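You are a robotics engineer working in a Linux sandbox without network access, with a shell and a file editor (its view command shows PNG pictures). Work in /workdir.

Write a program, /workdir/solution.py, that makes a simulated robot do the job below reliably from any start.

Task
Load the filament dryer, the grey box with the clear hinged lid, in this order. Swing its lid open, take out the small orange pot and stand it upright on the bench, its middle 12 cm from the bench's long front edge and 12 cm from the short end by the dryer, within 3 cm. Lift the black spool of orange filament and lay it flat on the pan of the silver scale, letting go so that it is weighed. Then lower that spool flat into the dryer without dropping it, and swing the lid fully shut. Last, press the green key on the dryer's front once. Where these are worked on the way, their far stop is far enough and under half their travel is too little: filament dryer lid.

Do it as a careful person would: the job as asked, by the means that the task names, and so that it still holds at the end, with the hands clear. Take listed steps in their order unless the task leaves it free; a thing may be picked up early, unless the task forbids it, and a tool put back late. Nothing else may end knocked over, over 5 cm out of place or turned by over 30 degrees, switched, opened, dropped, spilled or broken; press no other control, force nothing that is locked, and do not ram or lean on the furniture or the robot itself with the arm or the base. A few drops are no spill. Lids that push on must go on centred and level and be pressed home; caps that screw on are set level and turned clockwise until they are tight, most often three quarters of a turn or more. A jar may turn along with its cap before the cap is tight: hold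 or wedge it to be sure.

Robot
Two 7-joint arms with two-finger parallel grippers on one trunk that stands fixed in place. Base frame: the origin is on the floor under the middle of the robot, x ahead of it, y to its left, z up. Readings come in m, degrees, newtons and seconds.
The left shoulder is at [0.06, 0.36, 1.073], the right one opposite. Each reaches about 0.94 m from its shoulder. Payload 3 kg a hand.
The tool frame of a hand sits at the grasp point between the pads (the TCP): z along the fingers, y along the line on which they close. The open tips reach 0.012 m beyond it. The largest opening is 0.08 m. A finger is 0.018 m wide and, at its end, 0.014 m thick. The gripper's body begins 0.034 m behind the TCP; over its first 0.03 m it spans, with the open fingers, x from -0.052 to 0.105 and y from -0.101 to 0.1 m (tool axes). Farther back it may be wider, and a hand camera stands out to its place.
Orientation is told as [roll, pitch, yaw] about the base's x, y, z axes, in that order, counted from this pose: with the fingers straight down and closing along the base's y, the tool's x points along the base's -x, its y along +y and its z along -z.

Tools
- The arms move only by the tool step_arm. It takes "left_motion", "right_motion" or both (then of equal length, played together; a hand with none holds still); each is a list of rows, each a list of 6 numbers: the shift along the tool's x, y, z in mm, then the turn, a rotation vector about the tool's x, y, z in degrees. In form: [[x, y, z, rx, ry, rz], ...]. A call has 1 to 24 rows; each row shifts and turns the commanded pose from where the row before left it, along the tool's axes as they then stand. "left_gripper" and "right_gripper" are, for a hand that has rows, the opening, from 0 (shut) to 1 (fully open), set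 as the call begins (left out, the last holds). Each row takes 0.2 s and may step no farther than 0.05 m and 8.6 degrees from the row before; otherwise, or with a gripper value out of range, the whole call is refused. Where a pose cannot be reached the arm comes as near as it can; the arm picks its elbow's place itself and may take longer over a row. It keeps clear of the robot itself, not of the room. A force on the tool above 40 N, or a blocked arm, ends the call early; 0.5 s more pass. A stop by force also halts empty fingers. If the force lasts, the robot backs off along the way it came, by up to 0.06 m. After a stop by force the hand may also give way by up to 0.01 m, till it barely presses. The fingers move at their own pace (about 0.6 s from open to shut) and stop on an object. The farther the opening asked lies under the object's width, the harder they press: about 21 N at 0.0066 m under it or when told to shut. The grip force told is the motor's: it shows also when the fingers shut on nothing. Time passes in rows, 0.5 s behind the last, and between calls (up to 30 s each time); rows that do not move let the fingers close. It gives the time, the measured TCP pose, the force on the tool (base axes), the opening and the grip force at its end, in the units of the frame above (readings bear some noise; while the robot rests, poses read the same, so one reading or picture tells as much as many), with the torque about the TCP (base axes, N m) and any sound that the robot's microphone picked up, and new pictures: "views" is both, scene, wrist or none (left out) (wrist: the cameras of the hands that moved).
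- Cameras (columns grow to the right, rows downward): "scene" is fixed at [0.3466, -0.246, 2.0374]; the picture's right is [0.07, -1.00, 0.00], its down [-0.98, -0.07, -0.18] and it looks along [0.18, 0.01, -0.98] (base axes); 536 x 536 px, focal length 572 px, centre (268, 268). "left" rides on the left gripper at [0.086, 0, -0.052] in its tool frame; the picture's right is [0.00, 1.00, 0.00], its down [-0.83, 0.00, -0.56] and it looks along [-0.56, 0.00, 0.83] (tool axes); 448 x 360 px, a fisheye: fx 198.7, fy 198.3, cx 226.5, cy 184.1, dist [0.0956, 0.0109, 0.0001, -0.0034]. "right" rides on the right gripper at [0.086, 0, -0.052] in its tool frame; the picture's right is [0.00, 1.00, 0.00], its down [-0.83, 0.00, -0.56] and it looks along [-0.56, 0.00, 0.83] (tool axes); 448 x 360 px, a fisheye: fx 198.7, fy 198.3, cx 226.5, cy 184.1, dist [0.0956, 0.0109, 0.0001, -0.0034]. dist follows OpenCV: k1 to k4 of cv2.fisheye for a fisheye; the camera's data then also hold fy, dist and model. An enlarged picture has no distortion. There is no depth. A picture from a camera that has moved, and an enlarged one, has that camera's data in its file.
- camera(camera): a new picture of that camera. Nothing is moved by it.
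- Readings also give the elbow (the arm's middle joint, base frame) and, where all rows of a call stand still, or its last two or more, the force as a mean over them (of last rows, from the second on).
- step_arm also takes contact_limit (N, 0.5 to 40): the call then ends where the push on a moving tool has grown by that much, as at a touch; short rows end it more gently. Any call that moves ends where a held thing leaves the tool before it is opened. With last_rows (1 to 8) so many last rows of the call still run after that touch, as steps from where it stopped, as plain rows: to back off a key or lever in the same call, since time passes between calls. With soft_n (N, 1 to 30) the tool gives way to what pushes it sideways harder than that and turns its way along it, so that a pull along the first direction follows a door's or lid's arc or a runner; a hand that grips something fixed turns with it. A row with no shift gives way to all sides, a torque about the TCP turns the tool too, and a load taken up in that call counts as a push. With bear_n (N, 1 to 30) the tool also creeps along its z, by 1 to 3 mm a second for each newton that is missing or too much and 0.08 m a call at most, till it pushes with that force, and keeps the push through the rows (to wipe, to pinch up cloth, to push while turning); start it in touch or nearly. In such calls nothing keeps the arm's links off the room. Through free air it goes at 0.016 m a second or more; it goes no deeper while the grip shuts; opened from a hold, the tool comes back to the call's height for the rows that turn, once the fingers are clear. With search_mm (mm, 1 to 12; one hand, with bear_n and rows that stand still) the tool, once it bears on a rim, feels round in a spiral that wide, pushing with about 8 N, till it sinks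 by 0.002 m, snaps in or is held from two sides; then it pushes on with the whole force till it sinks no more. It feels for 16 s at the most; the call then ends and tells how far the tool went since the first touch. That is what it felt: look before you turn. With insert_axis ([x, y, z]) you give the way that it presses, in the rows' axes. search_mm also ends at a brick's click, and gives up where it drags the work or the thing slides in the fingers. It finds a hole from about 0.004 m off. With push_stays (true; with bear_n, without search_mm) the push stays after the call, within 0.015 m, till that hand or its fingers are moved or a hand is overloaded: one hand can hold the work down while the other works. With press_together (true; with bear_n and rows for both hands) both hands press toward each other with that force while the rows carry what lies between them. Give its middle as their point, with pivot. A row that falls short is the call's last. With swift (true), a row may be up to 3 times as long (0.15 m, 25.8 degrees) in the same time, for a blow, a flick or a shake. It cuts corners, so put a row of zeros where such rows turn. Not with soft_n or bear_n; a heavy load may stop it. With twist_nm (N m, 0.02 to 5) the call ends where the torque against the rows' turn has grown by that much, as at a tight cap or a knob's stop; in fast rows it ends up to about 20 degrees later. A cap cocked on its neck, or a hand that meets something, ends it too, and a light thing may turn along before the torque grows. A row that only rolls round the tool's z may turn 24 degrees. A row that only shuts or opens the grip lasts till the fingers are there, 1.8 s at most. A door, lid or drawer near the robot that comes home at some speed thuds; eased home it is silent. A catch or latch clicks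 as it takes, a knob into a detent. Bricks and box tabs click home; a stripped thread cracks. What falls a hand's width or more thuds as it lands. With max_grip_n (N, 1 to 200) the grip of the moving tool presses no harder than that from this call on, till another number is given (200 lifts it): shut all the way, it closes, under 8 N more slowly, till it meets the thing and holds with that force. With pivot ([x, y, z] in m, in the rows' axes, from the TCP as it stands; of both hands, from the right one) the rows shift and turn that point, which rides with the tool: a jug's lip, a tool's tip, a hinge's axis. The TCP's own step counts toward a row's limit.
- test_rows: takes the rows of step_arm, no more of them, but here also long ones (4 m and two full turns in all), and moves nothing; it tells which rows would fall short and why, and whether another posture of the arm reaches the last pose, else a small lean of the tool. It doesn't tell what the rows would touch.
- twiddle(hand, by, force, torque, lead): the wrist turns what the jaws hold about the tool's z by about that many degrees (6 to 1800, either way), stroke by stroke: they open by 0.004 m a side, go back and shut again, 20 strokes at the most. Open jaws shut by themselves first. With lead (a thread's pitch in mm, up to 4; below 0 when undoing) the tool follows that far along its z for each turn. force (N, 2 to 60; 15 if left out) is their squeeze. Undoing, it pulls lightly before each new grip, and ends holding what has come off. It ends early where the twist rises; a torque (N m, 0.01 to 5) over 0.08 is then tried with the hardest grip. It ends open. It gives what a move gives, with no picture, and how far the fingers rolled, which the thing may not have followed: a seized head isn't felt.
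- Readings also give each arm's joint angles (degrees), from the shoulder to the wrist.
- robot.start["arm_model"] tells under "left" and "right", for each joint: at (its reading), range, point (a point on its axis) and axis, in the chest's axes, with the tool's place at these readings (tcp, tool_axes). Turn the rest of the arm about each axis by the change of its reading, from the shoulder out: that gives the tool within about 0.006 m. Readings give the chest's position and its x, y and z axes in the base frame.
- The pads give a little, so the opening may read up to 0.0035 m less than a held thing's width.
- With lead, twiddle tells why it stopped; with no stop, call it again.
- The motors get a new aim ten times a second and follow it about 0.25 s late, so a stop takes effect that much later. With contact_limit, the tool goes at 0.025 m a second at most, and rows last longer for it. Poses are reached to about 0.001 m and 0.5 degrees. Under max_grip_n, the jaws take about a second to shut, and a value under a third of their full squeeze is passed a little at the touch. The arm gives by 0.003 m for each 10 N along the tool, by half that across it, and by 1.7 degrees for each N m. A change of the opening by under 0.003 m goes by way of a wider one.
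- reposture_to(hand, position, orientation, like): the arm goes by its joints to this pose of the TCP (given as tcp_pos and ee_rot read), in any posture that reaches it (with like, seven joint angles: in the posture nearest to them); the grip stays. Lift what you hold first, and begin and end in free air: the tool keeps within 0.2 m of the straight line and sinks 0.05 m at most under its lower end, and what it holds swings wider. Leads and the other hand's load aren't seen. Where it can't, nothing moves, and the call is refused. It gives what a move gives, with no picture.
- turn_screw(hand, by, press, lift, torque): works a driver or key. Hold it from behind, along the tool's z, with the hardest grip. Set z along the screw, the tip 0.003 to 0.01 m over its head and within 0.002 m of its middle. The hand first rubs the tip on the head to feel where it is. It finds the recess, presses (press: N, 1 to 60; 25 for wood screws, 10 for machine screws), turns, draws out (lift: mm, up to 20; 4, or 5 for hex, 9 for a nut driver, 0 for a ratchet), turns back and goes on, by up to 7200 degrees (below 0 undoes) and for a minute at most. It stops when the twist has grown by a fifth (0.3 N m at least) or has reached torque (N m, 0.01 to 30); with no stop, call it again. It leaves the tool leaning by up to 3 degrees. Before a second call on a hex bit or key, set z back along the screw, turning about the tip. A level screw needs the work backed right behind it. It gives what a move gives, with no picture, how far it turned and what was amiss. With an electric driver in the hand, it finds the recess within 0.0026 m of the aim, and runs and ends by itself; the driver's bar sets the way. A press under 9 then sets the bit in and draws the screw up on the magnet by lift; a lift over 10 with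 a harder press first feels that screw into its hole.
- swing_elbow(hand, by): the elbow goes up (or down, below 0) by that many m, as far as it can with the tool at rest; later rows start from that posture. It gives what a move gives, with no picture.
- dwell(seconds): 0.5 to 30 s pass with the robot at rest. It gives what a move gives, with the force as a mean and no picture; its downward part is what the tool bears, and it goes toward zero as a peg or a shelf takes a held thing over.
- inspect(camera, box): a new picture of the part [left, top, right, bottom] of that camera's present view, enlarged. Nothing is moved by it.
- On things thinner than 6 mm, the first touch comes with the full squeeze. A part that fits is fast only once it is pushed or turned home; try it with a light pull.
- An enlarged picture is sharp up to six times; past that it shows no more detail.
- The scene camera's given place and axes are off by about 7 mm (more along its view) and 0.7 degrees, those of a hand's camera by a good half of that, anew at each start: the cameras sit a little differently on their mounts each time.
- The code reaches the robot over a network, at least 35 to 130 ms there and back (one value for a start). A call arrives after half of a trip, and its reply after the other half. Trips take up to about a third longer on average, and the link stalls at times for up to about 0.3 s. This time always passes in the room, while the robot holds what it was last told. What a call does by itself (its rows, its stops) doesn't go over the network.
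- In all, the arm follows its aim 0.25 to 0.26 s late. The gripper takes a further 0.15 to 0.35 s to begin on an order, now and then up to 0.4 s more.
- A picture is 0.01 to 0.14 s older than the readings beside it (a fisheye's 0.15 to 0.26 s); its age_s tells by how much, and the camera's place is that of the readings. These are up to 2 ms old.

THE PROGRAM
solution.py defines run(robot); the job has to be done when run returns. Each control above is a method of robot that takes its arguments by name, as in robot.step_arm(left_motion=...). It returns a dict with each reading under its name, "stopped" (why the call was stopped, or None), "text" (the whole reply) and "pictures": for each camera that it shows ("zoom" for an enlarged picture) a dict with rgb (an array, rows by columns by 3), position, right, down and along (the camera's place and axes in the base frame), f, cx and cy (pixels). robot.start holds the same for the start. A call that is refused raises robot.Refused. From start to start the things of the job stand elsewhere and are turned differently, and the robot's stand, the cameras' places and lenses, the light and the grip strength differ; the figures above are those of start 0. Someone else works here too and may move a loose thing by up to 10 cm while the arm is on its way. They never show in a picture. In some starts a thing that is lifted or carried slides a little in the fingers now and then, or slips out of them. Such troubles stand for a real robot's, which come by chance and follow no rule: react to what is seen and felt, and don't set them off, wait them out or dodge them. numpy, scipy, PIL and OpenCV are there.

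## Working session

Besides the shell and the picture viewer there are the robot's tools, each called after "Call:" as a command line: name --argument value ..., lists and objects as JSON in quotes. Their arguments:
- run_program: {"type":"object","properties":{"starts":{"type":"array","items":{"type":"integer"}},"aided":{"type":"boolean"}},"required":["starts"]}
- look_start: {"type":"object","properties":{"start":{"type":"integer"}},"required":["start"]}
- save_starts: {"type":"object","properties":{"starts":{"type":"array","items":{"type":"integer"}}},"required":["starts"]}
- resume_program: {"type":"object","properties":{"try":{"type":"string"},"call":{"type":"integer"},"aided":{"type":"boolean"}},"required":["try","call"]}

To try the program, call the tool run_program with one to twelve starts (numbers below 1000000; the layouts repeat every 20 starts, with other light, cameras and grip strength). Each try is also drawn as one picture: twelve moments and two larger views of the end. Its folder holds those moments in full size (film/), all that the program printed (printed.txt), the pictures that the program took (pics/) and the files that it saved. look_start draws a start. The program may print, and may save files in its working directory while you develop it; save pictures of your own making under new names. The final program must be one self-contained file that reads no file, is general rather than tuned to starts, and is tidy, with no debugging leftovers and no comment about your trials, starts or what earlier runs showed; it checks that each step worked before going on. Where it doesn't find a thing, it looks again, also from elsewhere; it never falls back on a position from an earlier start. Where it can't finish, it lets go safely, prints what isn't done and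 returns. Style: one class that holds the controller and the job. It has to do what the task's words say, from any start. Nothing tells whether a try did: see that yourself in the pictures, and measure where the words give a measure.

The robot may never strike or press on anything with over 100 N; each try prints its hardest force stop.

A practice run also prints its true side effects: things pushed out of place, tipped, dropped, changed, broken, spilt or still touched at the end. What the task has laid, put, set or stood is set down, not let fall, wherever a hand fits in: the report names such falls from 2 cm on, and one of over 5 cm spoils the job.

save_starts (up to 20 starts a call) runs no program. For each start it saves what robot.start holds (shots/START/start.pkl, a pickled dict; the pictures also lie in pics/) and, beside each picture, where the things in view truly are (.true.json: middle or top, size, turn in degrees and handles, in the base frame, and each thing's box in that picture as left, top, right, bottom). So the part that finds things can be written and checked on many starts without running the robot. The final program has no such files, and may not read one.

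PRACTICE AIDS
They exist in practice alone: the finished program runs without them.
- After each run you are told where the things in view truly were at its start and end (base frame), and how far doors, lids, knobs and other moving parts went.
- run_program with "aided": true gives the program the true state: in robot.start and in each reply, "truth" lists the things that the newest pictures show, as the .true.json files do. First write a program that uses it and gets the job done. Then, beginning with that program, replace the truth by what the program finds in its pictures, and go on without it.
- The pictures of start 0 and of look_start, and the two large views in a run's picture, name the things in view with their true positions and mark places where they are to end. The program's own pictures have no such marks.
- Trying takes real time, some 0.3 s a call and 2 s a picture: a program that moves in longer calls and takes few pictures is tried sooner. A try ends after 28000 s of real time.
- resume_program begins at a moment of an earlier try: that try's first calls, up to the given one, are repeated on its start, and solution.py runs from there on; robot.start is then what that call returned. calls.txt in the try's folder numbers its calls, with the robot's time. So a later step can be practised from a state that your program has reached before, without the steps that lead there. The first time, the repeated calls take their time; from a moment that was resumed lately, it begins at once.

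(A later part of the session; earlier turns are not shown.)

View /workdir/dev/s.png

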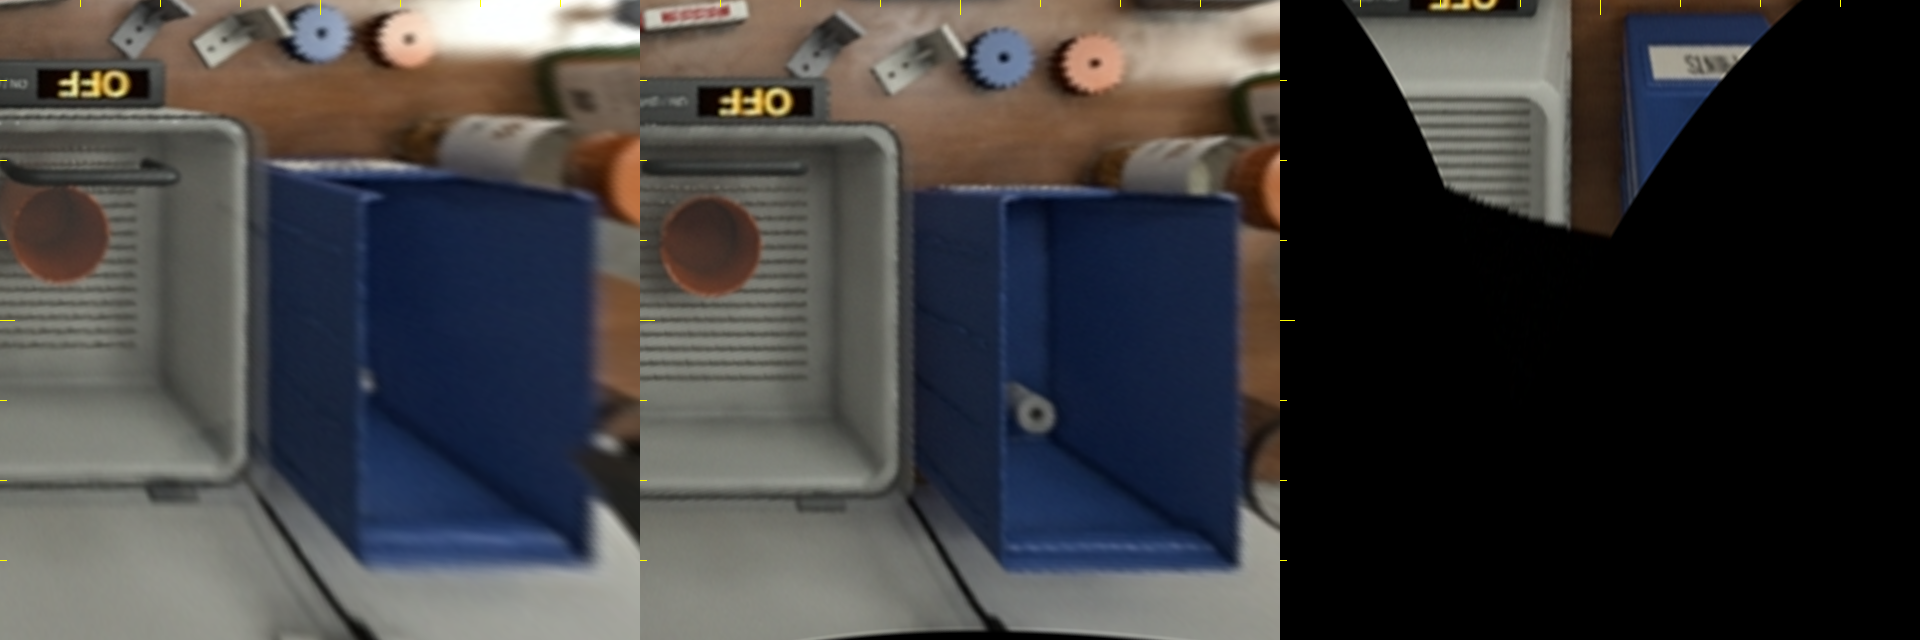

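```bash
cd /workdir; ls; cat src/a_head.py src/b_ctrl.py
```

```text
__pycache__
dev
pics
runs
shots
solution.py
src
start0
"""Load the filament dryer: open it, take the pot out, weigh the spool, put it in, shut it, switch it on."""
import re

import cv2
import numpy as np
from scipy.optimize import least_squares
from scipy.spatial.transform import Rotation

X, Y, UP = np.eye(3)
FINGERS_DOWN = np.diag([-1.0, 1.0, -1.0])

# The robot.
FULL_OPENING = 0.08
TIP = 0.012                                   # fingertips beyond the TCP
WRIST_REACH, WRIST_BACK, WRIST_SIDE = 0.719, 0.207, 0.088
ELBOW_UP = [0, -25, 0, 131, 0, 73, -120]      # a relaxed posture
CAMERA_AT = np.array([0.086, 0.0, -0.052])    # hand camera in the tool frame
CAMERA_SLANT = 34.0                           # between its view and the fingers

# The dryer. Its frame lies on the bench under the middle of the well: x along the
# hinge to the left, y to the front. The lid's frame lies on the hinge, turning with it.
HINGE = np.array([0.0, -0.128, 0.106])
WELL_FLOOR, WELL_RIM = 0.034, 0.106
KEY = np.array([-0.072, 0.144, 0.066])
LID_SKIRT = -0.1235                           # x of the lid's right-hand skirt
LID_UPRIGHT = 84.0                            # here the hinge's friction holds the lid
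HOOK_OPENING = 0.06                           # one finger under the handle, one before the box

# The other things.
POT_RADIUS, POT_HEIGHT = 0.035, 0.06
POT_FROM_EDGES = 0.12
SPOOL_RADIUS, SPOOL_HEIGHT, SPOOL_BORE = 0.1, 0.065, 0.0275
SPOOL_HOLD = (SPOOL_RADIUS + SPOOL_BORE) / 2  # TCP from its axis, one finger in the bore
PAN_HEIGHT = 0.018


class Trouble(Exception):
    """A step did not work."""


def unit(vector):
    return np.asarray(vector, float) / np.linalg.norm(vector)


def turn(axis, degrees):
    return Rotation.from_rotvec(unit(axis) * np.radians(degrees)).as_matrix()


def heading(degrees):
    return turn(UP, degrees) @ X


def bearing(vector):
    return np.degrees(np.arctan2(vector[1], vector[0]))


def level(vector):
    return np.array([vector[0], vector[1], 0.0])


def tool_axes(fingers, camera_side):
    """Axes of a tool whose fingers point one way, with its camera toward the other."""
    z = unit(fingers)
    x = unit(camera_side - z * (camera_side @ z))
    return np.column_stack([x, np.cross(z, x), z])


def between(keys, counts):
    """Evenly spaced steps through a list of tuples, the first tuple left out."""
    keys = np.array(keys, float)
    return [a + (b - a) * (i + 1) / n for a, b, n in zip(keys, keys[1:], counts) for i in range(n)]


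class DryerLoader:
    def __init__(self, robot):
        self.robot = robot
        self.now = robot.start
        self.aim = {hand: self.pose(hand) for hand in ("left", "right")}
        self.shoulder = {hand: np.add(robot.start["chest position"], model["point"][1])
                         for hand, model in robot.start["arm_model"].items()}
        self.mount_error = {hand: np.zeros(6) for hand in self.aim}
        self.bench_z = self.corner = self.dryer = self.pan = self.spool = None
        self.lid_angle = 0.0

    # ------------------------------------------------------------------ moving

    def pose(self, hand):
        axes = Rotation.from_euler("xyz", self.now[hand + "_ee_rot"], degrees=True).as_matrix()
        return np.array(self.now[hand + "_tcp_pos"], float), axes @ FINGERS_DOWN

    def opening(self, hand):
        return self.now[hand + "_opening"]

    def spare_reach(self, hand, position, axes):
        """How much farther the arm could stretch at this pose."""
        offset = position - WRIST_BACK * axes[:, 2] - self.shoulder[hand]
        along = offset @ axes[:, 2]
        across = np.linalg.norm(offset - along * axes[:, 2])
        return WRIST_REACH - np.hypot(along, across - WRIST_SIDE)

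    @staticmethod
    def steps(start, poses, stride, spin, least=1):
        """The poses that lead from start through the given ones in short steps."""
        result = []
        for position, axes in poses:
            shift = position - start[0]
            twist = Rotation.from_matrix(start[1].T @ axes).as_rotvec()
            n = int(np.ceil(max(np.linalg.norm(shift) / stride, np.degrees(np.linalg.norm(twist)) / spin, least)))
            result += [(start[0] + shift * i / n, start[1] @ Rotation.from_rotvec(twist * i / n).as_matrix())
                       for i in range(1, n + 1)]
            start = position, axes
        return result

    @staticmethod
    def rows(start, steps):
        return [[float(v) for v in (*(a[1].T @ (b[0] - a[0]) * 1000),
                                    *Rotation.from_matrix(a[1].T @ b[1]).as_rotvec(degrees=True))]
                for a, b in zip([start] + steps, steps)]

    def play(self, plans, **options):
        """Run equally long lists of steps, one for each hand. Tells how many were left undone."""
        count = len(next(iter(plans.values())))
        for first in range(0, count, 24):
            parts = {hand: steps[first:first + 24] for hand, steps in plans.items()}
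            motions = {hand + "_motion": self.rows(self.aim[hand], part) for hand, part in parts.items()}
            self.now = self.robot.step_arm(**motions, **options)
            if self.now["stopped"] or "out of reach" in self.now["text"]:
                for hand, part in parts.items():
                    self.aim[hand] = self.nearest_step(hand, part)
                row = re.search(r"row (\d+)", self.now["stopped"] or "")
                return count - first - (int(row[1]) - 1 if row else 0)
            for hand, part in parts.items():
                self.aim[hand] = part[-1]
        return 0

    def nearest_step(self, hand, steps):
        """Where the commanded pose lies after a call that ended early."""
        position, axes = self.pose(hand)
        if "row's line" not in self.now["text"]:
            return position, axes
        fine = self.steps(self.aim[hand], steps, 0.0005, 0.2)
        return min(fine, key=lambda step: np.linalg.norm(step[0] - position)
                   + 0.05 * np.linalg.norm(step[1] - axes))

    def try_move(self, hand, *poses, stride=0.04, spin=7.0, opening=None, rest=0, guard=None, **options):
        """Move through the poses; with a guard, stop at a touch of that many newtons."""
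        steps = self.steps(self.aim[hand], poses, stride, spin)
        if opening is not None:
            options[hand + "_gripper"] = opening / FULL_OPENING
        if guard:
            options["contact_limit"] = guard
        return not self.play({hand: steps + steps[-1:] * rest}, **options)

    def move(self, hand, *poses, **options):
        if not self.try_move(hand, *poses, **options):
            raise Trouble(f"the {hand} hand was stopped ({self.now['stopped'] or 'out of reach'})")

    def feel_along(self, hand, poses):
        """Follow the poses in touch with something: go on after a brief catch, stop at a lasting push."""
        steps = self.steps(self.aim[hand], poses, 0.04, 7.0)
        for _ in range(8):
            undone = self.play({hand: steps}, contact_limit=9)
            if not undone:
                return
            if np.linalg.norm(self.now[hand + "_ft_force"]) > 6:
                break
            steps = steps[-undone:]
        raise Trouble(f"the {hand} hand is caught")

    def move_both(self, poses, rest=0):
        n = max(len(self.steps(self.aim[hand], [pose], 0.04, 7.0)) for hand, pose in poses.items())
        plans = {hand: self.steps(self.aim[hand], [pose], 0.05, 8.0, n) + [pose] * rest
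                 for hand, pose in poses.items()}
        if self.play(plans):
            raise Trouble(f"the hands were stopped ({self.now['stopped'] or 'out of reach'})")

    def shifted(self, hand, shift):
        return self.aim[hand][0] + shift, self.aim[hand][1]

    def settle(self, hand):
        """In free air, take out what is left between the measured and the wanted pose."""
        wanted = self.aim[hand]
        for _ in range(3):
            measured = self.pose(hand)
            if np.linalg.norm(measured[0] - wanted[0]) < 0.0008:
                break
            self.aim[hand] = measured
            self.move(hand, wanted, rest=1)

    def set_fingers(self, hand, opening, force=200):
        self.try_move(hand, self.aim[hand], opening=opening, rest=3, max_grip_n=force)
        return self.opening(hand)

    def glide(self, hand, pose, **options):
        """Bring an empty hand to a pose, passing well above what stands on the bench."""
        height = self.bench_z + 0.22
        start = self.aim[hand]
        self.move(hand, (start[0] + UP * max(0.0, height - start[0][2]), start[1]),
                  *self.swing_round(hand, start, pose, height), pose, **options)

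    def travel(self, hand, pose, **options):
        """Glide to a pose; if the shoulder winds up on the way, unwind it and come again."""
        self.glide(hand, pose, **options)
        if self.wound_up(hand):
            self.park(hand)
            self.glide(hand, pose, **options)

    def wound_up(self, hand):
        return abs(self.now[hand + "_joint angles"][2]) > 80

    def reposture(self, hand, pose, like):
        orientation = Rotation.from_matrix(pose[1] @ FINGERS_DOWN).as_euler("xyz", degrees=True)
        self.now = self.robot.reposture_to(hand=hand, position=pose[0].tolist(),
                                           orientation=orientation.tolist(), like=list(like))
        self.aim[hand] = self.pose(hand)

    def swing_round(self, hand, start, end, height):
        """Poses from start to end, no lower than height, that roll the wrist the way its joint allows."""
        rolls = [self.wrist_roll(hand, pose) for pose in (start, end)]
        leans = [Rotation.from_matrix(pose[1] @ self.upright_axes(hand, pose[0], roll).T).as_rotvec()
                 for pose, roll in zip((start, end), rolls)]
        ends = [pose[0] + UP * max(0.0, height - pose[0][2]) for pose in (start, end)]
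        n = int(np.ceil(max(abs(rolls[1] - rolls[0]) / 14, np.linalg.norm(ends[1] - ends[0]) / 0.08, 1)))
        poses = []
        for t in np.linspace(0, 1, n + 1)[1:]:
            position, roll, lean = ((1 - t) * a + t * b for a, b in (ends, rolls, leans))
            poses.append((position, Rotation.from_rotvec(lean).as_matrix() @ self.upright_axes(hand, position, roll)))
        return poses

    def upright_axes(self, hand, position, roll):
        """Fingers down; at roll 0 the camera is on the shoulder's side, at 180 on the far side."""
        side = 1 if hand == "right" else -1
        return turn(UP, bearing(position - self.shoulder[hand]) + side * roll) @ FINGERS_DOWN

    def wrist_roll(self, hand, pose):
        quaternion = Rotation.from_matrix(pose[1] @ self.upright_axes(hand, pose[0], 0).T).as_quat()
        roll = 2 * np.degrees(np.arctan2(quaternion[2], quaternion[3])) * (1 if hand == "right" else -1)
        return (roll + 110) % 360 - 110

    def leaning_pose(self, hand, position, roll, lean):
        """The fingers lean away from the shoulder by so many degrees."""
        outward = level(position - self.shoulder[hand])
        return position, turn(np.cross(outward, UP), lean) @ self.upright_axes(hand, position, roll)

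    def park(self, hand):
        side = np.sign(self.shoulder[hand][1])
        pose = self.leaning_pose(hand, self.shoulder[hand] + [0.42, 0.04 * side, 0.08], 120, 0)
        self.glide(hand, pose)
        if abs(self.now[hand + "_joint angles"][2]) > 30:
            self.reposture(hand, pose, ELBOW_UP)
```

```bash
cd /workdir; cat src/c_aided.py src/d_job.py src/z_log.py; cat dev/build.sh
```

```text
    def snap(self, hand):
        return self.robot.camera(camera=hand)

    def look_pose(self, hand, target, distance, roll=155):
        slant = np.interp(np.linalg.norm(level(target - self.shoulder[hand])), [0.45, 0.85], [-18, 18])
        slant += np.interp(roll, [60, 155], [18, 0])
        wanted = turn(np.cross(level(target - self.shoulder[hand]), UP), slant) @ -UP
        axes = self.upright_axes(hand, target, roll)
        sight = axes @ turn(Y, 14 - CAMERA_SLANT) @ UP
        axes = turn(np.cross(sight, wanted), np.degrees(np.arccos(sight @ wanted))) @ axes
        return target - distance * wanted - axes @ CAMERA_AT, axes

    def zoom(self, hand, half):
        u, v = 226, 136
        self.snap(hand)
        return self.robot.inspect(camera=hand, box=[u - half, v - half, u + half, v + half])

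    def truth(self, reply):
        self.T.update({t["name"]: t for t in reply["truth"]})

    def survey(self):
        self.T = {}
        self.truth(self.robot.start)
        self.bench_z = 0.76
        for (x, y, z), roll, lean in [((0.48, -0.22, 0.03), 30, -10), ((0.62, -0.26, 0.0), 100, 25), ((0.66, -0.2, 0.02), 170, 10)]:
            poses = {}
            for hand, side in (("left", -1), ("right", 1)):
                poses[hand] = self.leaning_pose(hand, np.array([x, side * y, self.shoulder[hand][2] + z]), roll, lean)
            self.move_both(poses, rest=3)
            for hand in poses:
                self.truth(self.snap(hand))
        self.truth(self.robot.camera(camera="scene"))
        self.spool = np.array(self.T["part-used orange filament spool"]["centre"]) * [1, 1, 0] + 0.76 * UP
        self.dryer = np.array(self.T["filament dryer well"]["top"]) * [1, 1, 0] + 0.76 * UP, turn(UP, 45)
        self.pan = np.array(self.T["kitchen scale pan"]["top"]), turn(UP, 45)

    def find_corner(self):
        self.corner = self.on_dryer([-0.18, 0.76, 0]), turn(UP, 45)

    def find_dryer(self, roll=155):
        target = self.on_dryer([0, 0.03, 0.09])
        self.travel("right", self.look_pose("right", target, 0.31, roll), rest=2, opening=FULL_OPENING)
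        self.truth(self.zoom("right", 120))
        t = self.T["filament dryer well"]
        self.dryer = np.array(t["top"]) * [1, 1, 0] + 0.76 * UP, turn(UP, t["yaw"] + 180)

    def find_lid_angle(self):
        self.truth(self.snap("right"))
        return self.T["filament dryer lid"]["now"]

    def find_pot(self, near=None):
        if near is None:
            near = self.on_dryer([0, 0.03, WELL_FLOOR])
        self.travel("right", self.look_pose("right", near + 0.05 * UP, 0.25), rest=2)
        self.truth(self.zoom("right", 120))
        return np.array(self.T["printed desiccant pot"]["centre"]) - 0.03 * UP

    def find_scale(self):
        self.travel("right", self.look_pose("right", self.pan[0], 0.3), rest=2)
        self.truth(self.zoom("right", 120))
        self.pan = np.array(self.T["kitchen scale pan"]["top"]), turn(UP, 45)

    def find_spool(self, hand):
        self.travel(hand, self.look_pose(hand, self.spool + SPOOL_HEIGHT * UP, 0.26), rest=2)
        self.truth(self.zoom(hand, 120))
        return np.array(self.T["part-used orange filament spool"]["centre"]) - 0.0325 * UP

    # ------------------------------------------------------------------ the lid

    def on_dryer(self, point):
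        return self.dryer[0] + self.dryer[1] @ point

    def lid_frame(self, angle):
        return self.on_dryer(HINGE), self.dryer[1] @ turn(X, angle)

    def prop_pose(self, angle, x, y, z, pitch, roll, opening):
        """The lower fingertip at a point of the lid's frame, pitched toward the lid's underside.

        Rolled by 90 degrees the lower finger is the left one, and the other passes beside the lid."""
        origin, lid = self.lid_frame(angle)
        axes = lid @ turn(X, -pitch) @ tool_axes(-Y, X) @ turn(UP, roll)
        return origin + lid @ [x, y, z] + axes @ [0, opening / 2, -TIP], axes

    def hook_pose(self, angle, y, z, pitch):
        """The upper fingertip at a point of the lid's frame under the middle of the handle."""
        return self.prop_pose(angle, 0, y, z, pitch, 0, -HOOK_OPENING)

    def lid_path(self):
        """The way from the shut to the upright lid, as stretches (opening, poses)."""
        def prop(opening, keys, counts, placed_for=None):
            return opening, [self.prop_pose(*key, placed_for or opening) for key in [keys[0]] + between(keys, counts)]

        hook = [(0, 0.227, 0.017, -45), (3, 0.226, 0.022, -44), (12, 0.221, 0.0235, -35), (38, 0.216, 0.0245, 3)]
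        freed = (33, 0, 0.226, 0.0105, 33, 0)
        return [
            (HOOK_OPENING, [self.hook_pose(*key) for key in hook[:1] + between(hook, [9, 5, 10])]),
            prop(0.013, [(33, 0, 0.216, 0.007, 0, 0), (33, 0, 0.223, 0.008, 10, 0),
                         (33, 0, 0.224, 0.011, 22, 0)], [3, 3]),
            prop(0.02, [(33, 0, 0.225, 0.011, 22, 0), freed], [3]),
            prop(0.05, [(30, 0, 0.218, 0.0105, 30, 0), (34, -0.01, 0.229, 0.0105, 41, 0),
                        (40, -0.1, 0.229, 0.0105, 41, 0), (40, -0.1, 0.222, 0.003, 33, 90),
                        (55, -0.1, 0.21, 0.005, 48, 90), (70, -0.1, 0.19, 0.008, 66, 90),
                        (LID_UPRIGHT, -0.1, 0.18, 0.01, 82, 90)], [2, 4, 14, 5, 5, 5]),
        ]

    def follow_lid(self, stretches):
        for opening, poses in stretches:
            if abs(self.opening("right") - opening) > 0.003:
                self.set_fingers("right", opening)
            self.feel_along("right", poses)

    def open_lid(self):
        hover, before = self.hook_pose(0, 0.26, 0.06, -45), self.hook_pose(0, 0.242, 0.019, -45)
        self.travel("right", hover, opening=HOOK_OPENING)
        self.settle("right")
        self.snap("right")
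        self.move("right", before, guard=4)
        self.settle("right")
        self.follow_lid(self.lid_path())
        self.back_off("right", 0.07)
        self.lid_posture = self.now["right_joint angles"]
        self.lid_angle = self.find_lid_angle()
        if self.lid_angle < 75:
            raise Trouble("the lid does not stand open")

    def shut_lid(self):
        self.find_dryer()
        opening = 0.04
        hold = lambda z: self.prop_pose(self.lid_angle, LID_SKIRT + opening / 2, 0.18, z, 86, 90, opening)
        self.reposture("right", hold(-0.22), self.lid_posture)
        self.move("right", hold(-0.07), opening=opening, rest=2)
        self.lid_angle = self.find_lid_angle()
        self.move("right", hold(-0.015))
        self.settle("right")
        self.try_move("right", hold(0.009), guard=3)
        if not 0.001 < self.set_fingers("right", 0, force=5) < 0.01:
            raise Trouble("the fingers missed the lid's skirt")
        origin, hinge = self.on_dryer(HINGE), self.dryer[1][:, 0]
        position, axes = self.aim["right"]
        swings = [turn(hinge, -a) for a in np.linspace(0, self.lid_angle - 55, 12)[1:]]
        self.feel_along("right", [(origin + swing @ (position - origin), swing @ axes) for swing in swings])
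        stretches = [(opening, poses[::-1]) for opening, poses in self.lid_path()[::-1]]
        stretches[0] = stretches[0][0], stretches[0][1][10:]
        self.follow_lid(stretches)
        self.move("right", self.hook_pose(0, 0.242, 0.019, -45), guard=5)
        self.move("right", self.hook_pose(0, 0.26, 0.06, -45))
        self.find_dryer()

    def back_off(self, hand, distance):
        self.move(hand, self.shifted(hand, -distance * self.aim[hand][1][:, 2]), stride=0.02, rest=2)

    # ------------------------------------------------------------------ the pot

    def pot_goal(self):
        return self.corner[0] + self.corner[1] @ [POT_FROM_EDGES, -POT_FROM_EDGES, 0]

    def stand_pot(self):
        hand, hold = "right", UP * (POT_HEIGHT - 0.008)
        foot = self.find_pot()
        grasp = self.leaning_pose(hand, foot + hold, 180, 12)
        self.travel(hand, (grasp[0] + 0.04 * UP, grasp[1]), opening=FULL_OPENING)
        self.settle(hand)
        self.snap(hand)
        self.move(hand, grasp, guard=4)
        if abs(self.set_fingers(hand, 0, force=12) - 2 * POT_RADIUS) > 0.008:
            raise Trouble("the fingers missed the pot")
        goal = self.pot_goal()
        high = grasp[0] + UP * (WELL_RIM - WELL_FLOOR + 0.02)
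        clear = high + self.dryer[1][:, 1] * 0.18
        self.move(hand, (high, grasp[1]), (clear, grasp[1]), stride=0.02)
        self.snap(hand)
        axes = turn(UP, -80) @ self.leaning_pose(hand, goal, 180, 12)[1]
        self.move(hand, (goal + hold + 0.035 * UP, axes), stride=0.025)
        self.settle(hand)
        self.snap(hand)
        self.try_move(hand, self.shifted(hand, -0.04 * UP), guard=3, stride=0.004)
        self.set_fingers(hand, FULL_OPENING)
        self.move(hand, self.shifted(hand, 0.06 * UP), stride=0.015)
        self.find_pot(goal)

    # ------------------------------------------------------------------ the spool

    def spool_grasp(self, hand, foot, direction, lean):
        """One finger in the bore, the other on the rim; direction is the bearing from the rim to the bore."""
        inward = heading(direction)
        camera_side = np.cross(inward, UP) * (1 if hand == "right" else -1)
        fingers = np.sin(np.radians(lean)) * camera_side - np.cos(np.radians(lean)) * UP
        return foot + UP * (SPOOL_HEIGHT - 0.002) - SPOOL_HOLD * inward, tool_axes(fingers, camera_side)

    def best_direction(self, hand, foot, lean, directions=None):
        if directions is None:
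            directions = bearing(foot - self.shoulder[hand]) + np.arange(-70, 71, 5)
        reach = [min(self.spare_reach(hand, *self.spool_grasp(hand, foot + UP * lift, direction, lean))
                     for lift in (0, 0.1)) for direction in directions]
        return directions[int(np.argmax(reach))], max(reach)

    def plan_carry(self, source, target, directions=None):
        """The hand, the least lean and the two directions with which both places are in reach."""
        for lean in range(0, 31, 5):
            plans = []
            for hand in self.aim:
                pick, spare_pick = self.best_direction(hand, source, lean)
                place, spare_place = self.best_direction(hand, target, lean, directions)
                plans.append((min(spare_pick, spare_place), hand, lean, pick, place))
            if max(plans)[0] > 0.006:
                return max(plans)[1:]
        raise Trouble("the spool cannot be carried there within the arms' reach")

    def carry_spool(self, target, clearance, directions=None):
        hand, lean, pick, place = self.plan_carry(self.spool, target, directions)
        self.park("left" if hand == "right" else "right")
        self.spool = self.find_spool(hand)
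        hand, lean, pick, place = self.plan_carry(self.spool, target, directions)
        grasp = self.spool_grasp(hand, self.spool, pick, lean)
        self.travel(hand, (grasp[0] + 0.035 * UP, grasp[1]), opening=FULL_OPENING)
        self.settle(hand)
        self.snap(hand)
        self.move(hand, grasp, guard=4)
        if abs(self.set_fingers(hand, 0) - (SPOOL_RADIUS - SPOOL_BORE)) > 0.004:
            raise Trouble("the fingers missed the spool")
        height = self.bench_z + clearance
        self.move(hand, self.shifted(hand, UP * (height - self.spool[2])), stride=0.01, rest=2)
        self.snap(hand)
        self.move(hand, self.spool_grasp(hand, level(target) + height * UP, place, lean), stride=0.02, spin=4, rest=2)
        self.settle(hand)
        self.snap(hand)
        self.try_move(hand, self.spool_grasp(hand, target - 0.008 * UP, place, lean), guard=6, stride=0.005)
        self.set_fingers(hand, FULL_OPENING)
        self.move(hand, self.shifted(hand, 0.04 * UP), stride=0.01)
        self.spool = target
        self.spool = self.find_spool(hand)

    def weigh_spool(self):
        self.find_scale()
        self.carry_spool(self.pan[0], 0.045)
        self.now = self.robot.dwell(seconds=2)

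    def load_spool(self):
        diagonals = bearing(self.dryer[1][:, 0]) + 45 + np.add.outer(np.arange(4) * 90, np.arange(-15, 16, 5)).ravel()
        self.carry_spool(self.on_dryer(WELL_FLOOR * UP), WELL_RIM + 0.02, diagonals)

    # ------------------------------------------------------------------ the key

    def press_key(self):
        hand, opening, left, front = "right", 0.04, *self.dryer[1].T[:2]
        axes = turn(left, -40) @ tool_axes(-UP, front)
        touch = self.on_dryer(KEY + [-0.002, 0.002, 0]) - axes @ [0.009, 0, TIP] + left * (opening / 2 + 0.007)
        self.travel(hand, (touch + 0.05 * UP, axes), opening=opening, rest=2)
        self.settle(hand)
        self.snap(hand)
        self.move(hand, (touch + 0.005 * UP, axes), guard=4)
        self.play({hand: [self.aim[hand]] * 7}, bear_n=6, insert_axis=(axes.T @ -UP).tolist())
        self.aim[hand] = self.pose(hand)
        self.move(hand, (touch + 0.05 * UP, axes), stride=0.03, rest=2)
        self.snap(hand)
        self.find_dryer()

    def run(self):
        self.survey()
        self.park("left")
        self.find_corner()
        self.find_dryer(70)
        self.find_dryer()
        self.open_lid()
        self.stand_pot()
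        self.weigh_spool()
        self.load_spool()
        self.shut_lid()
        self.press_key()
        self.park("right")


def run(robot):
    DryerLoader(robot).run()


import sys as _sys, json as _json
class _Spy:
    def __init__(s, r): s.r = r; s.start = r.start; s.Refused = r.Refused; s.n = 0; s.f = open('log.txt', 'w'); s.truth = []
    def __getattr__(s, name):
        fn = getattr(s.r, name)
        def call(**kw):
            out = fn(**kw); s.n += 1
            f = _sys._getframe(1); st = []
            while f and f.f_code.co_name != '<module>': st.append(f.f_code.co_name); f = f.f_back
            st = [x for x in st[::-1] if x not in ('run', 'play', 'try_move', 'move', '_run_code', '_run_module_as_main')]
            line = f"{s.n} {'>'.join(st)} {name}"
            if 'time_s' in out:
                hs = [h for h in ('left', 'right') if h + '_motion' in kw] or ['right']
                h = hs[-1]
                extra = [x[:170] for x in out['text'].split('\n') if not x.startswith(('time_s', 'left_', 'right_', 'chest', 'left joints', 'right joints'))]
                line += f" {h[0]} t={out['time_s']} p={out[h+'_tcp_pos']} F={out[h+'_ft_force']} T={out[h+'_torque']} w={out[h+'_opening']}/{out[h+'_finger_force']} q={[round(v) for v in out[h+'_joint angles']]} {extra or ''}"
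            if out.get('pictures') and 'truth' in out:
                s.truth.append((s.n, st, out['truth'])); _json.dump(s.truth, open('truth.json', 'w'))
            s.f.write(line + '\n'); s.f.flush()
            return out
        return call
def run(robot):
    DryerLoader(_Spy(robot)).run()
cd /workdir/src; cat a_head.py b_ctrl.py c_aided.py d_job.py z_log.py > ../solution.py; python3 -m py_compile ../solution.py
```

```bash
cd /workdir; cat dev/vis.py dev/d.py; ls dev runs | head -150
```

```text
import sys,glob,time; sys.path.insert(0,'/workdir/dev')
from lib import *
from scipy.optimize import least_squares
from scipy.ndimage import gaussian_filter1d
X,Y,UP=np.eye(3)
STEP, DARK_OUTSIDE, LIGHT_OUTSIDE, DARK_LINE, LIGHT_LINE = range(5)
def view_of(p):
    v=dict(p); v['position']=np.array(p['position'],float); v['axes']=np.column_stack([p['right'],p['down'],p['along']]); return v
def pixels(view,points):
    x,y,z=np.moveaxis((points-view['position'])@view['axes'],-1,0)
    if view.get('model')=='fisheye':
        r=np.hypot(x,y)+1e-9; a=np.arctan2(r,z); s=a*np.polyval([*view['dist'][::-1],1],a*a)/r
    else: s=1/np.maximum(z,1e-3)
    return (view['cx']-0.5+view['f']*s*x).astype('f'),(view['cy']-0.5+view.get('fy',view['f'])*s*y).astype('f')
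def colours(view,points):
    return cv2.remap(view['rgb'].astype('f'),*pixels(view,points),cv2.INTER_CUBIC,borderValue=(np.nan,)*3)
def line(a,b,out,kind,sp=0.003):
    a,b=np.array(a,float),np.array(b,float); n=max(6,int(np.linalg.norm(b-a)/sp))
    return np.column_stack([np.linspace(a,b,n),np.tile(out,(n,1)),np.tile(unit(b-a),(n,1)),np.full(n,kind)])
def ring(c,hx,hy,r,kind,sp=0.003):
    a=np.radians(np.arange(0.25,360,0.5)); n=np.column_stack([np.cos(a),np.sin(a),0*a]); P=c+r*n+np.sign(n)*[hx-r,hy-r,0]
    P=np.vstack([P,P[:1]]); s=np.r_[0,np.cumsum(np.linalg.norm(np.diff(P,axis=0),axis=1))]; t=np.linspace(0,s[-1],max(16,int(s[-1]/sp)),endpoint=False)
    P=np.column_stack([np.interp(t,s,P[:,k]) for k in range(3)]); T=np.roll(P,-1,0)-np.roll(P,1,0); T/=np.linalg.norm(T,axis=1)[:,None]
    return np.column_stack([P,np.cross(T,UP),T,np.full(len(P),kind)])
def edges(view,outline,origin,axes,span,res=0.0003,sig=0.0007):
    P,N,T=(outline[:,k:k+3]@axes.T for k in (0,3,6)); P=P+origin; kind=outline[:,9].astype(int)
    t=np.arange(-span-4*sig,span+4*sig,res)
    c=np.log(np.maximum(colours(view,P[:,None]+t[:,None]*N[:,None]),0)+20)
    d1=gaussian_filter1d(c,sig/res,axis=1,order=1)*sig/res*2.5; d2=gaussian_filter1d(c.mean(-1),sig/res,axis=1,order=2)*(sig/res)**2*2.5
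    r=np.nan_to_num(np.stack([np.sqrt((d1**2).mean(-1)),-d1.mean(-1),d1.mean(-1),d2,-d2])[kind,np.arange(len(P))])
    peak=(r>=np.roll(r,1,1))&(r>np.roll(r,-1,1))&(abs(t)<span)
    k=np.argmax(np.where(peak,r*(1-0.5*(t/span)**2),-1),1).clip(1,len(t)-2); i=np.arange(len(P))
    a,b,c_=r[i,k-1],r[i,k],r[i,k+1]; off=t[k]+res*np.clip(0.5*(a-c_)/(a-2*b+c_-1e-9),-1,1)
    m=np.cross(P+off[:,None]*N-view['position'],T); m/=np.linalg.norm(m,axis=1)[:,None]
    return m,np.clip(b*peak[i,k]/0.15,0,1),off
def fit(views,outline,frame_of,start,spans,prior=None,**kw):
    x=np.array(start,float)
    for span in spans:
        E=[edges(v,outline,*frame_of(x,v),span,**kw) for v in views]
        def gaps(x):
            out=[]
            for v,(m,w,_) in zip(views,E):
                o,A=frame_of(x,v); out.append(((outline[:,:3]@A.T+o-v['position'])*m).sum(1))
            return np.concatenate(out)
        W=np.concatenate([e[1] for e in E])
        for it in range(4):
            w=W/(1+(gaps(x)/(span/(2+it)))**2)
            x=least_squares(lambda y:np.r_[np.sqrt(w)*gaps(y),1e-3*(y-x) if prior is None else prior(y)],x,method='lm').x
    g=gaps(x)
    return x,np.mean(W*(abs(g)<0.001)),g,W
CAM=dict(position=[0.086,0,-0.052],right=[0,1,0],down=[-0.8271,0,-0.5621],along=[-0.5621,0,0.8271])
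def fingers(w=0.08,t=0.0105,z0=-0.0063,x0=0.00875,sl=0.0):
    return np.vstack([l for s in (1,-1) for l in (line([x0,s*(w/2+t),z0+.002],[x0,s*(w/2+t-sl),0.010],[0,s,0],LIGHT_OUTSIDE,.001),
        line([x0-.002,s*(w/2+t),z0],[-x0+.002,s*(w/2+t),z0],[0,s*.7,-.7],LIGHT_OUTSIDE,.001))])
def finger_shift(p,F):
    v=view_of({**p,**CAM}); A=v['axes']
    g=np.stack(np.meshgrid(*[np.arange(-0.02,0.0201,0.001)]*2,np.arange(-0.024,0.0241,0.002),indexing='ij'),-1).reshape(-1,3)@A.T
    G=cv2.GaussianBlur(np.log(p['rgb'].mean(-1)+20).astype('f'),(0,0),1); Fs=F[::2]
    def at(d):
        u,w=pixels(v,g[:,None]+Fs[:,:3]+d*Fs[:,3:6]); return np.concatenate([cv2.remap(G,u[i:i+30000],w[i:i+30000],cv2.INTER_LINEAR) for i in range(0,len(u),30000)])
    s=np.clip(at(0.0012)-at(-0.0012),-0.3,0.3).mean(1)
    return fit([v],F,lambda x,v:(x,np.eye(3)),g[s.argmax()],(0.0015,0.001),sig=0.0005,res=0.0002),s.max()
if __name__=='__main__':
    F=fingers(); R=[]
    for i in range(20):
        s=pickle.load(open(f'/workdir/shots/{i}/start.pkl','rb'))
        for h in ('left','right'):
            (x,sup,g,W),sc=finger_shift(s['pictures'][h],F); R.append(x); print(i,h,(x*1000).round(1),round(sup,2),round(sc,2),np.std(g).round(5))
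    A=view_of(CAM)['axes']
    R=np.array(R); print(R.mean(0)*1000,np.median(R,0)*1000,(R@A).std(0)*1000)
    print((g*1000).round(1))
import sys; sys.path.insert(0,'/workdir/dev')
from vis import *
import re,os
def load_run(run):
    """pictures in order with truth and caller"""
    T=json.load(open(f'/workdir/runs/{run}/truth.json'))
    fs=sorted(f[:-4] for f in glob.glob(f'/workdir/runs/{run}/pics/*.png'))
    out=[]; k=0; hand=None; L=open(f'/workdir/runs/{run}/log.txt').read().split('\n'); off={'left':[],'right':[]}
    for f in fs:
        p=loadpic(f); p['name']=os.path.basename(f); cam=p['name'][4:]
        if p['name'][:3]=='000': p['st']=['start']; p['T']={}
        else:
            if k>=len(T): break
            p['st']=T[k][1]; p['T']={t['name']:t for t in T[k][2]}; k+=1
        if cam!='zoom': hand=cam
        p['hand']=hand
        if hand!='scene':
            A=np.column_stack([p['right'],p['down'],p['along']]); M=view_of(CAM)['axes']
            p['tool_axes']=Rot.from_matrix(A@M.T).as_matrix(); p['tcp']=np.array(p['position'])-p['tool_axes']@CAM['position']
            if p['st']!=['start']:
                l=[x for x in L[:T[k-1][0]] if ' p=[' in x][-1]
                if l.split()[3]==hand[0]: off[hand].append(p['tcp']-eval(re.search(r'p=(\[.*?\])',l)[1]))
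        out.append(p)
    for h in off: off[h]=np.median(off[h],0) if off[h] else -np.median(off['right'],0)
    for p in out:
        if p['hand']!='scene': p['tcp']=p['tcp']-off[p['hand']]; p['position']=np.array(p['position'])-off[p['hand']]
    return out
def shift_of(P,h,t=0.0087):
    return -np.median([finger_shift(p,fingers(t=t))[0][0] for p in P[:10] if p['hand']==h],0)
WELL={0:(0.8698,-0.4736),9:(0.9052,-0.5090),13:(0.9052,-0.4383),14:(0.9052,-0.4383),19:(0.9052,-0.4383)}
def well(run): return np.array([*WELL[int(run.split('start')[1])],0.76])
def corrected(p,err):
    v=view_of(p); R=Rot.from_rotvec(p['tool_axes']@err[3:]).as_matrix()
    v['position']=p['tcp']+R@(v['position']-p['tcp']+p['tool_axes']@err[:3]); v['axes']=R@v['axes']
    v['right'],v['down'],v['along']=v['axes'].T
    return v
if __name__=='__main__':
    for i in range(0,20,3):
        s=pickle.load(open(f'/workdir/shots/{i}/start.pkl','rb'))
        for h in ('left','right'):
            p=s['pictures'][h]; R=rot_of(s[h+'_ee_rot']); print(i,h,R.T@(np.array(p['position'])-s[h+'_tcp_pos']),R.T@p['along'],p['f'],p['cx'],p['cy'],p['dist'],p['rgb'].shape)
    for run in ['029_start14','029_start0','029_start19','027_start9','014_start13']:
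        try: P=load_run(run)
        except Exception as e: print(run,e); continue
        for h in ('left','right'):
            print(run,h,[ (finger_shift(p,fingers(t=0.0087))[0][0]*1000).round(1) for p in P[:10] if p['hand']==h])
dev:
build.sh
cal.py
d.py
e1.py
e10.py
e11.py
e12.py
e2.py
e20.py
e21.py
e22.py
e23.py
e24.py
e25.py
e3.py
e30.py
e31.py
e32.py
e4.py
e5.py
e6.py
e7.py
e8.py
e9.py
geo.py
lib.py
m0.png
m1.png
m2.png
m3.png
m4.png
mk.sh
mont.py
o.png
p1.py
p2.py
s.png
sheet.py
t1.py
t2.py
t3.py
t4.py
t5.py
t6.py
truth.py
vis.py

runs:
002_start13
003_start13
004_start13
005_start13
006_start13
007_start13
008_start13
009_start13
010_start13
011_start13
012_start13
013_start13
014_start13
015_start13
016_start13
017_start13
018_start13
019_start13
020_start13
021_start13
022_start13
023_start13
024_start13
025_start13
026_start0
026_start14
026_start19
026_start9
027_start0
027_start14
027_start9
028_start0
029_start0
029_start14
029_start19
030_start0
031_start0
```

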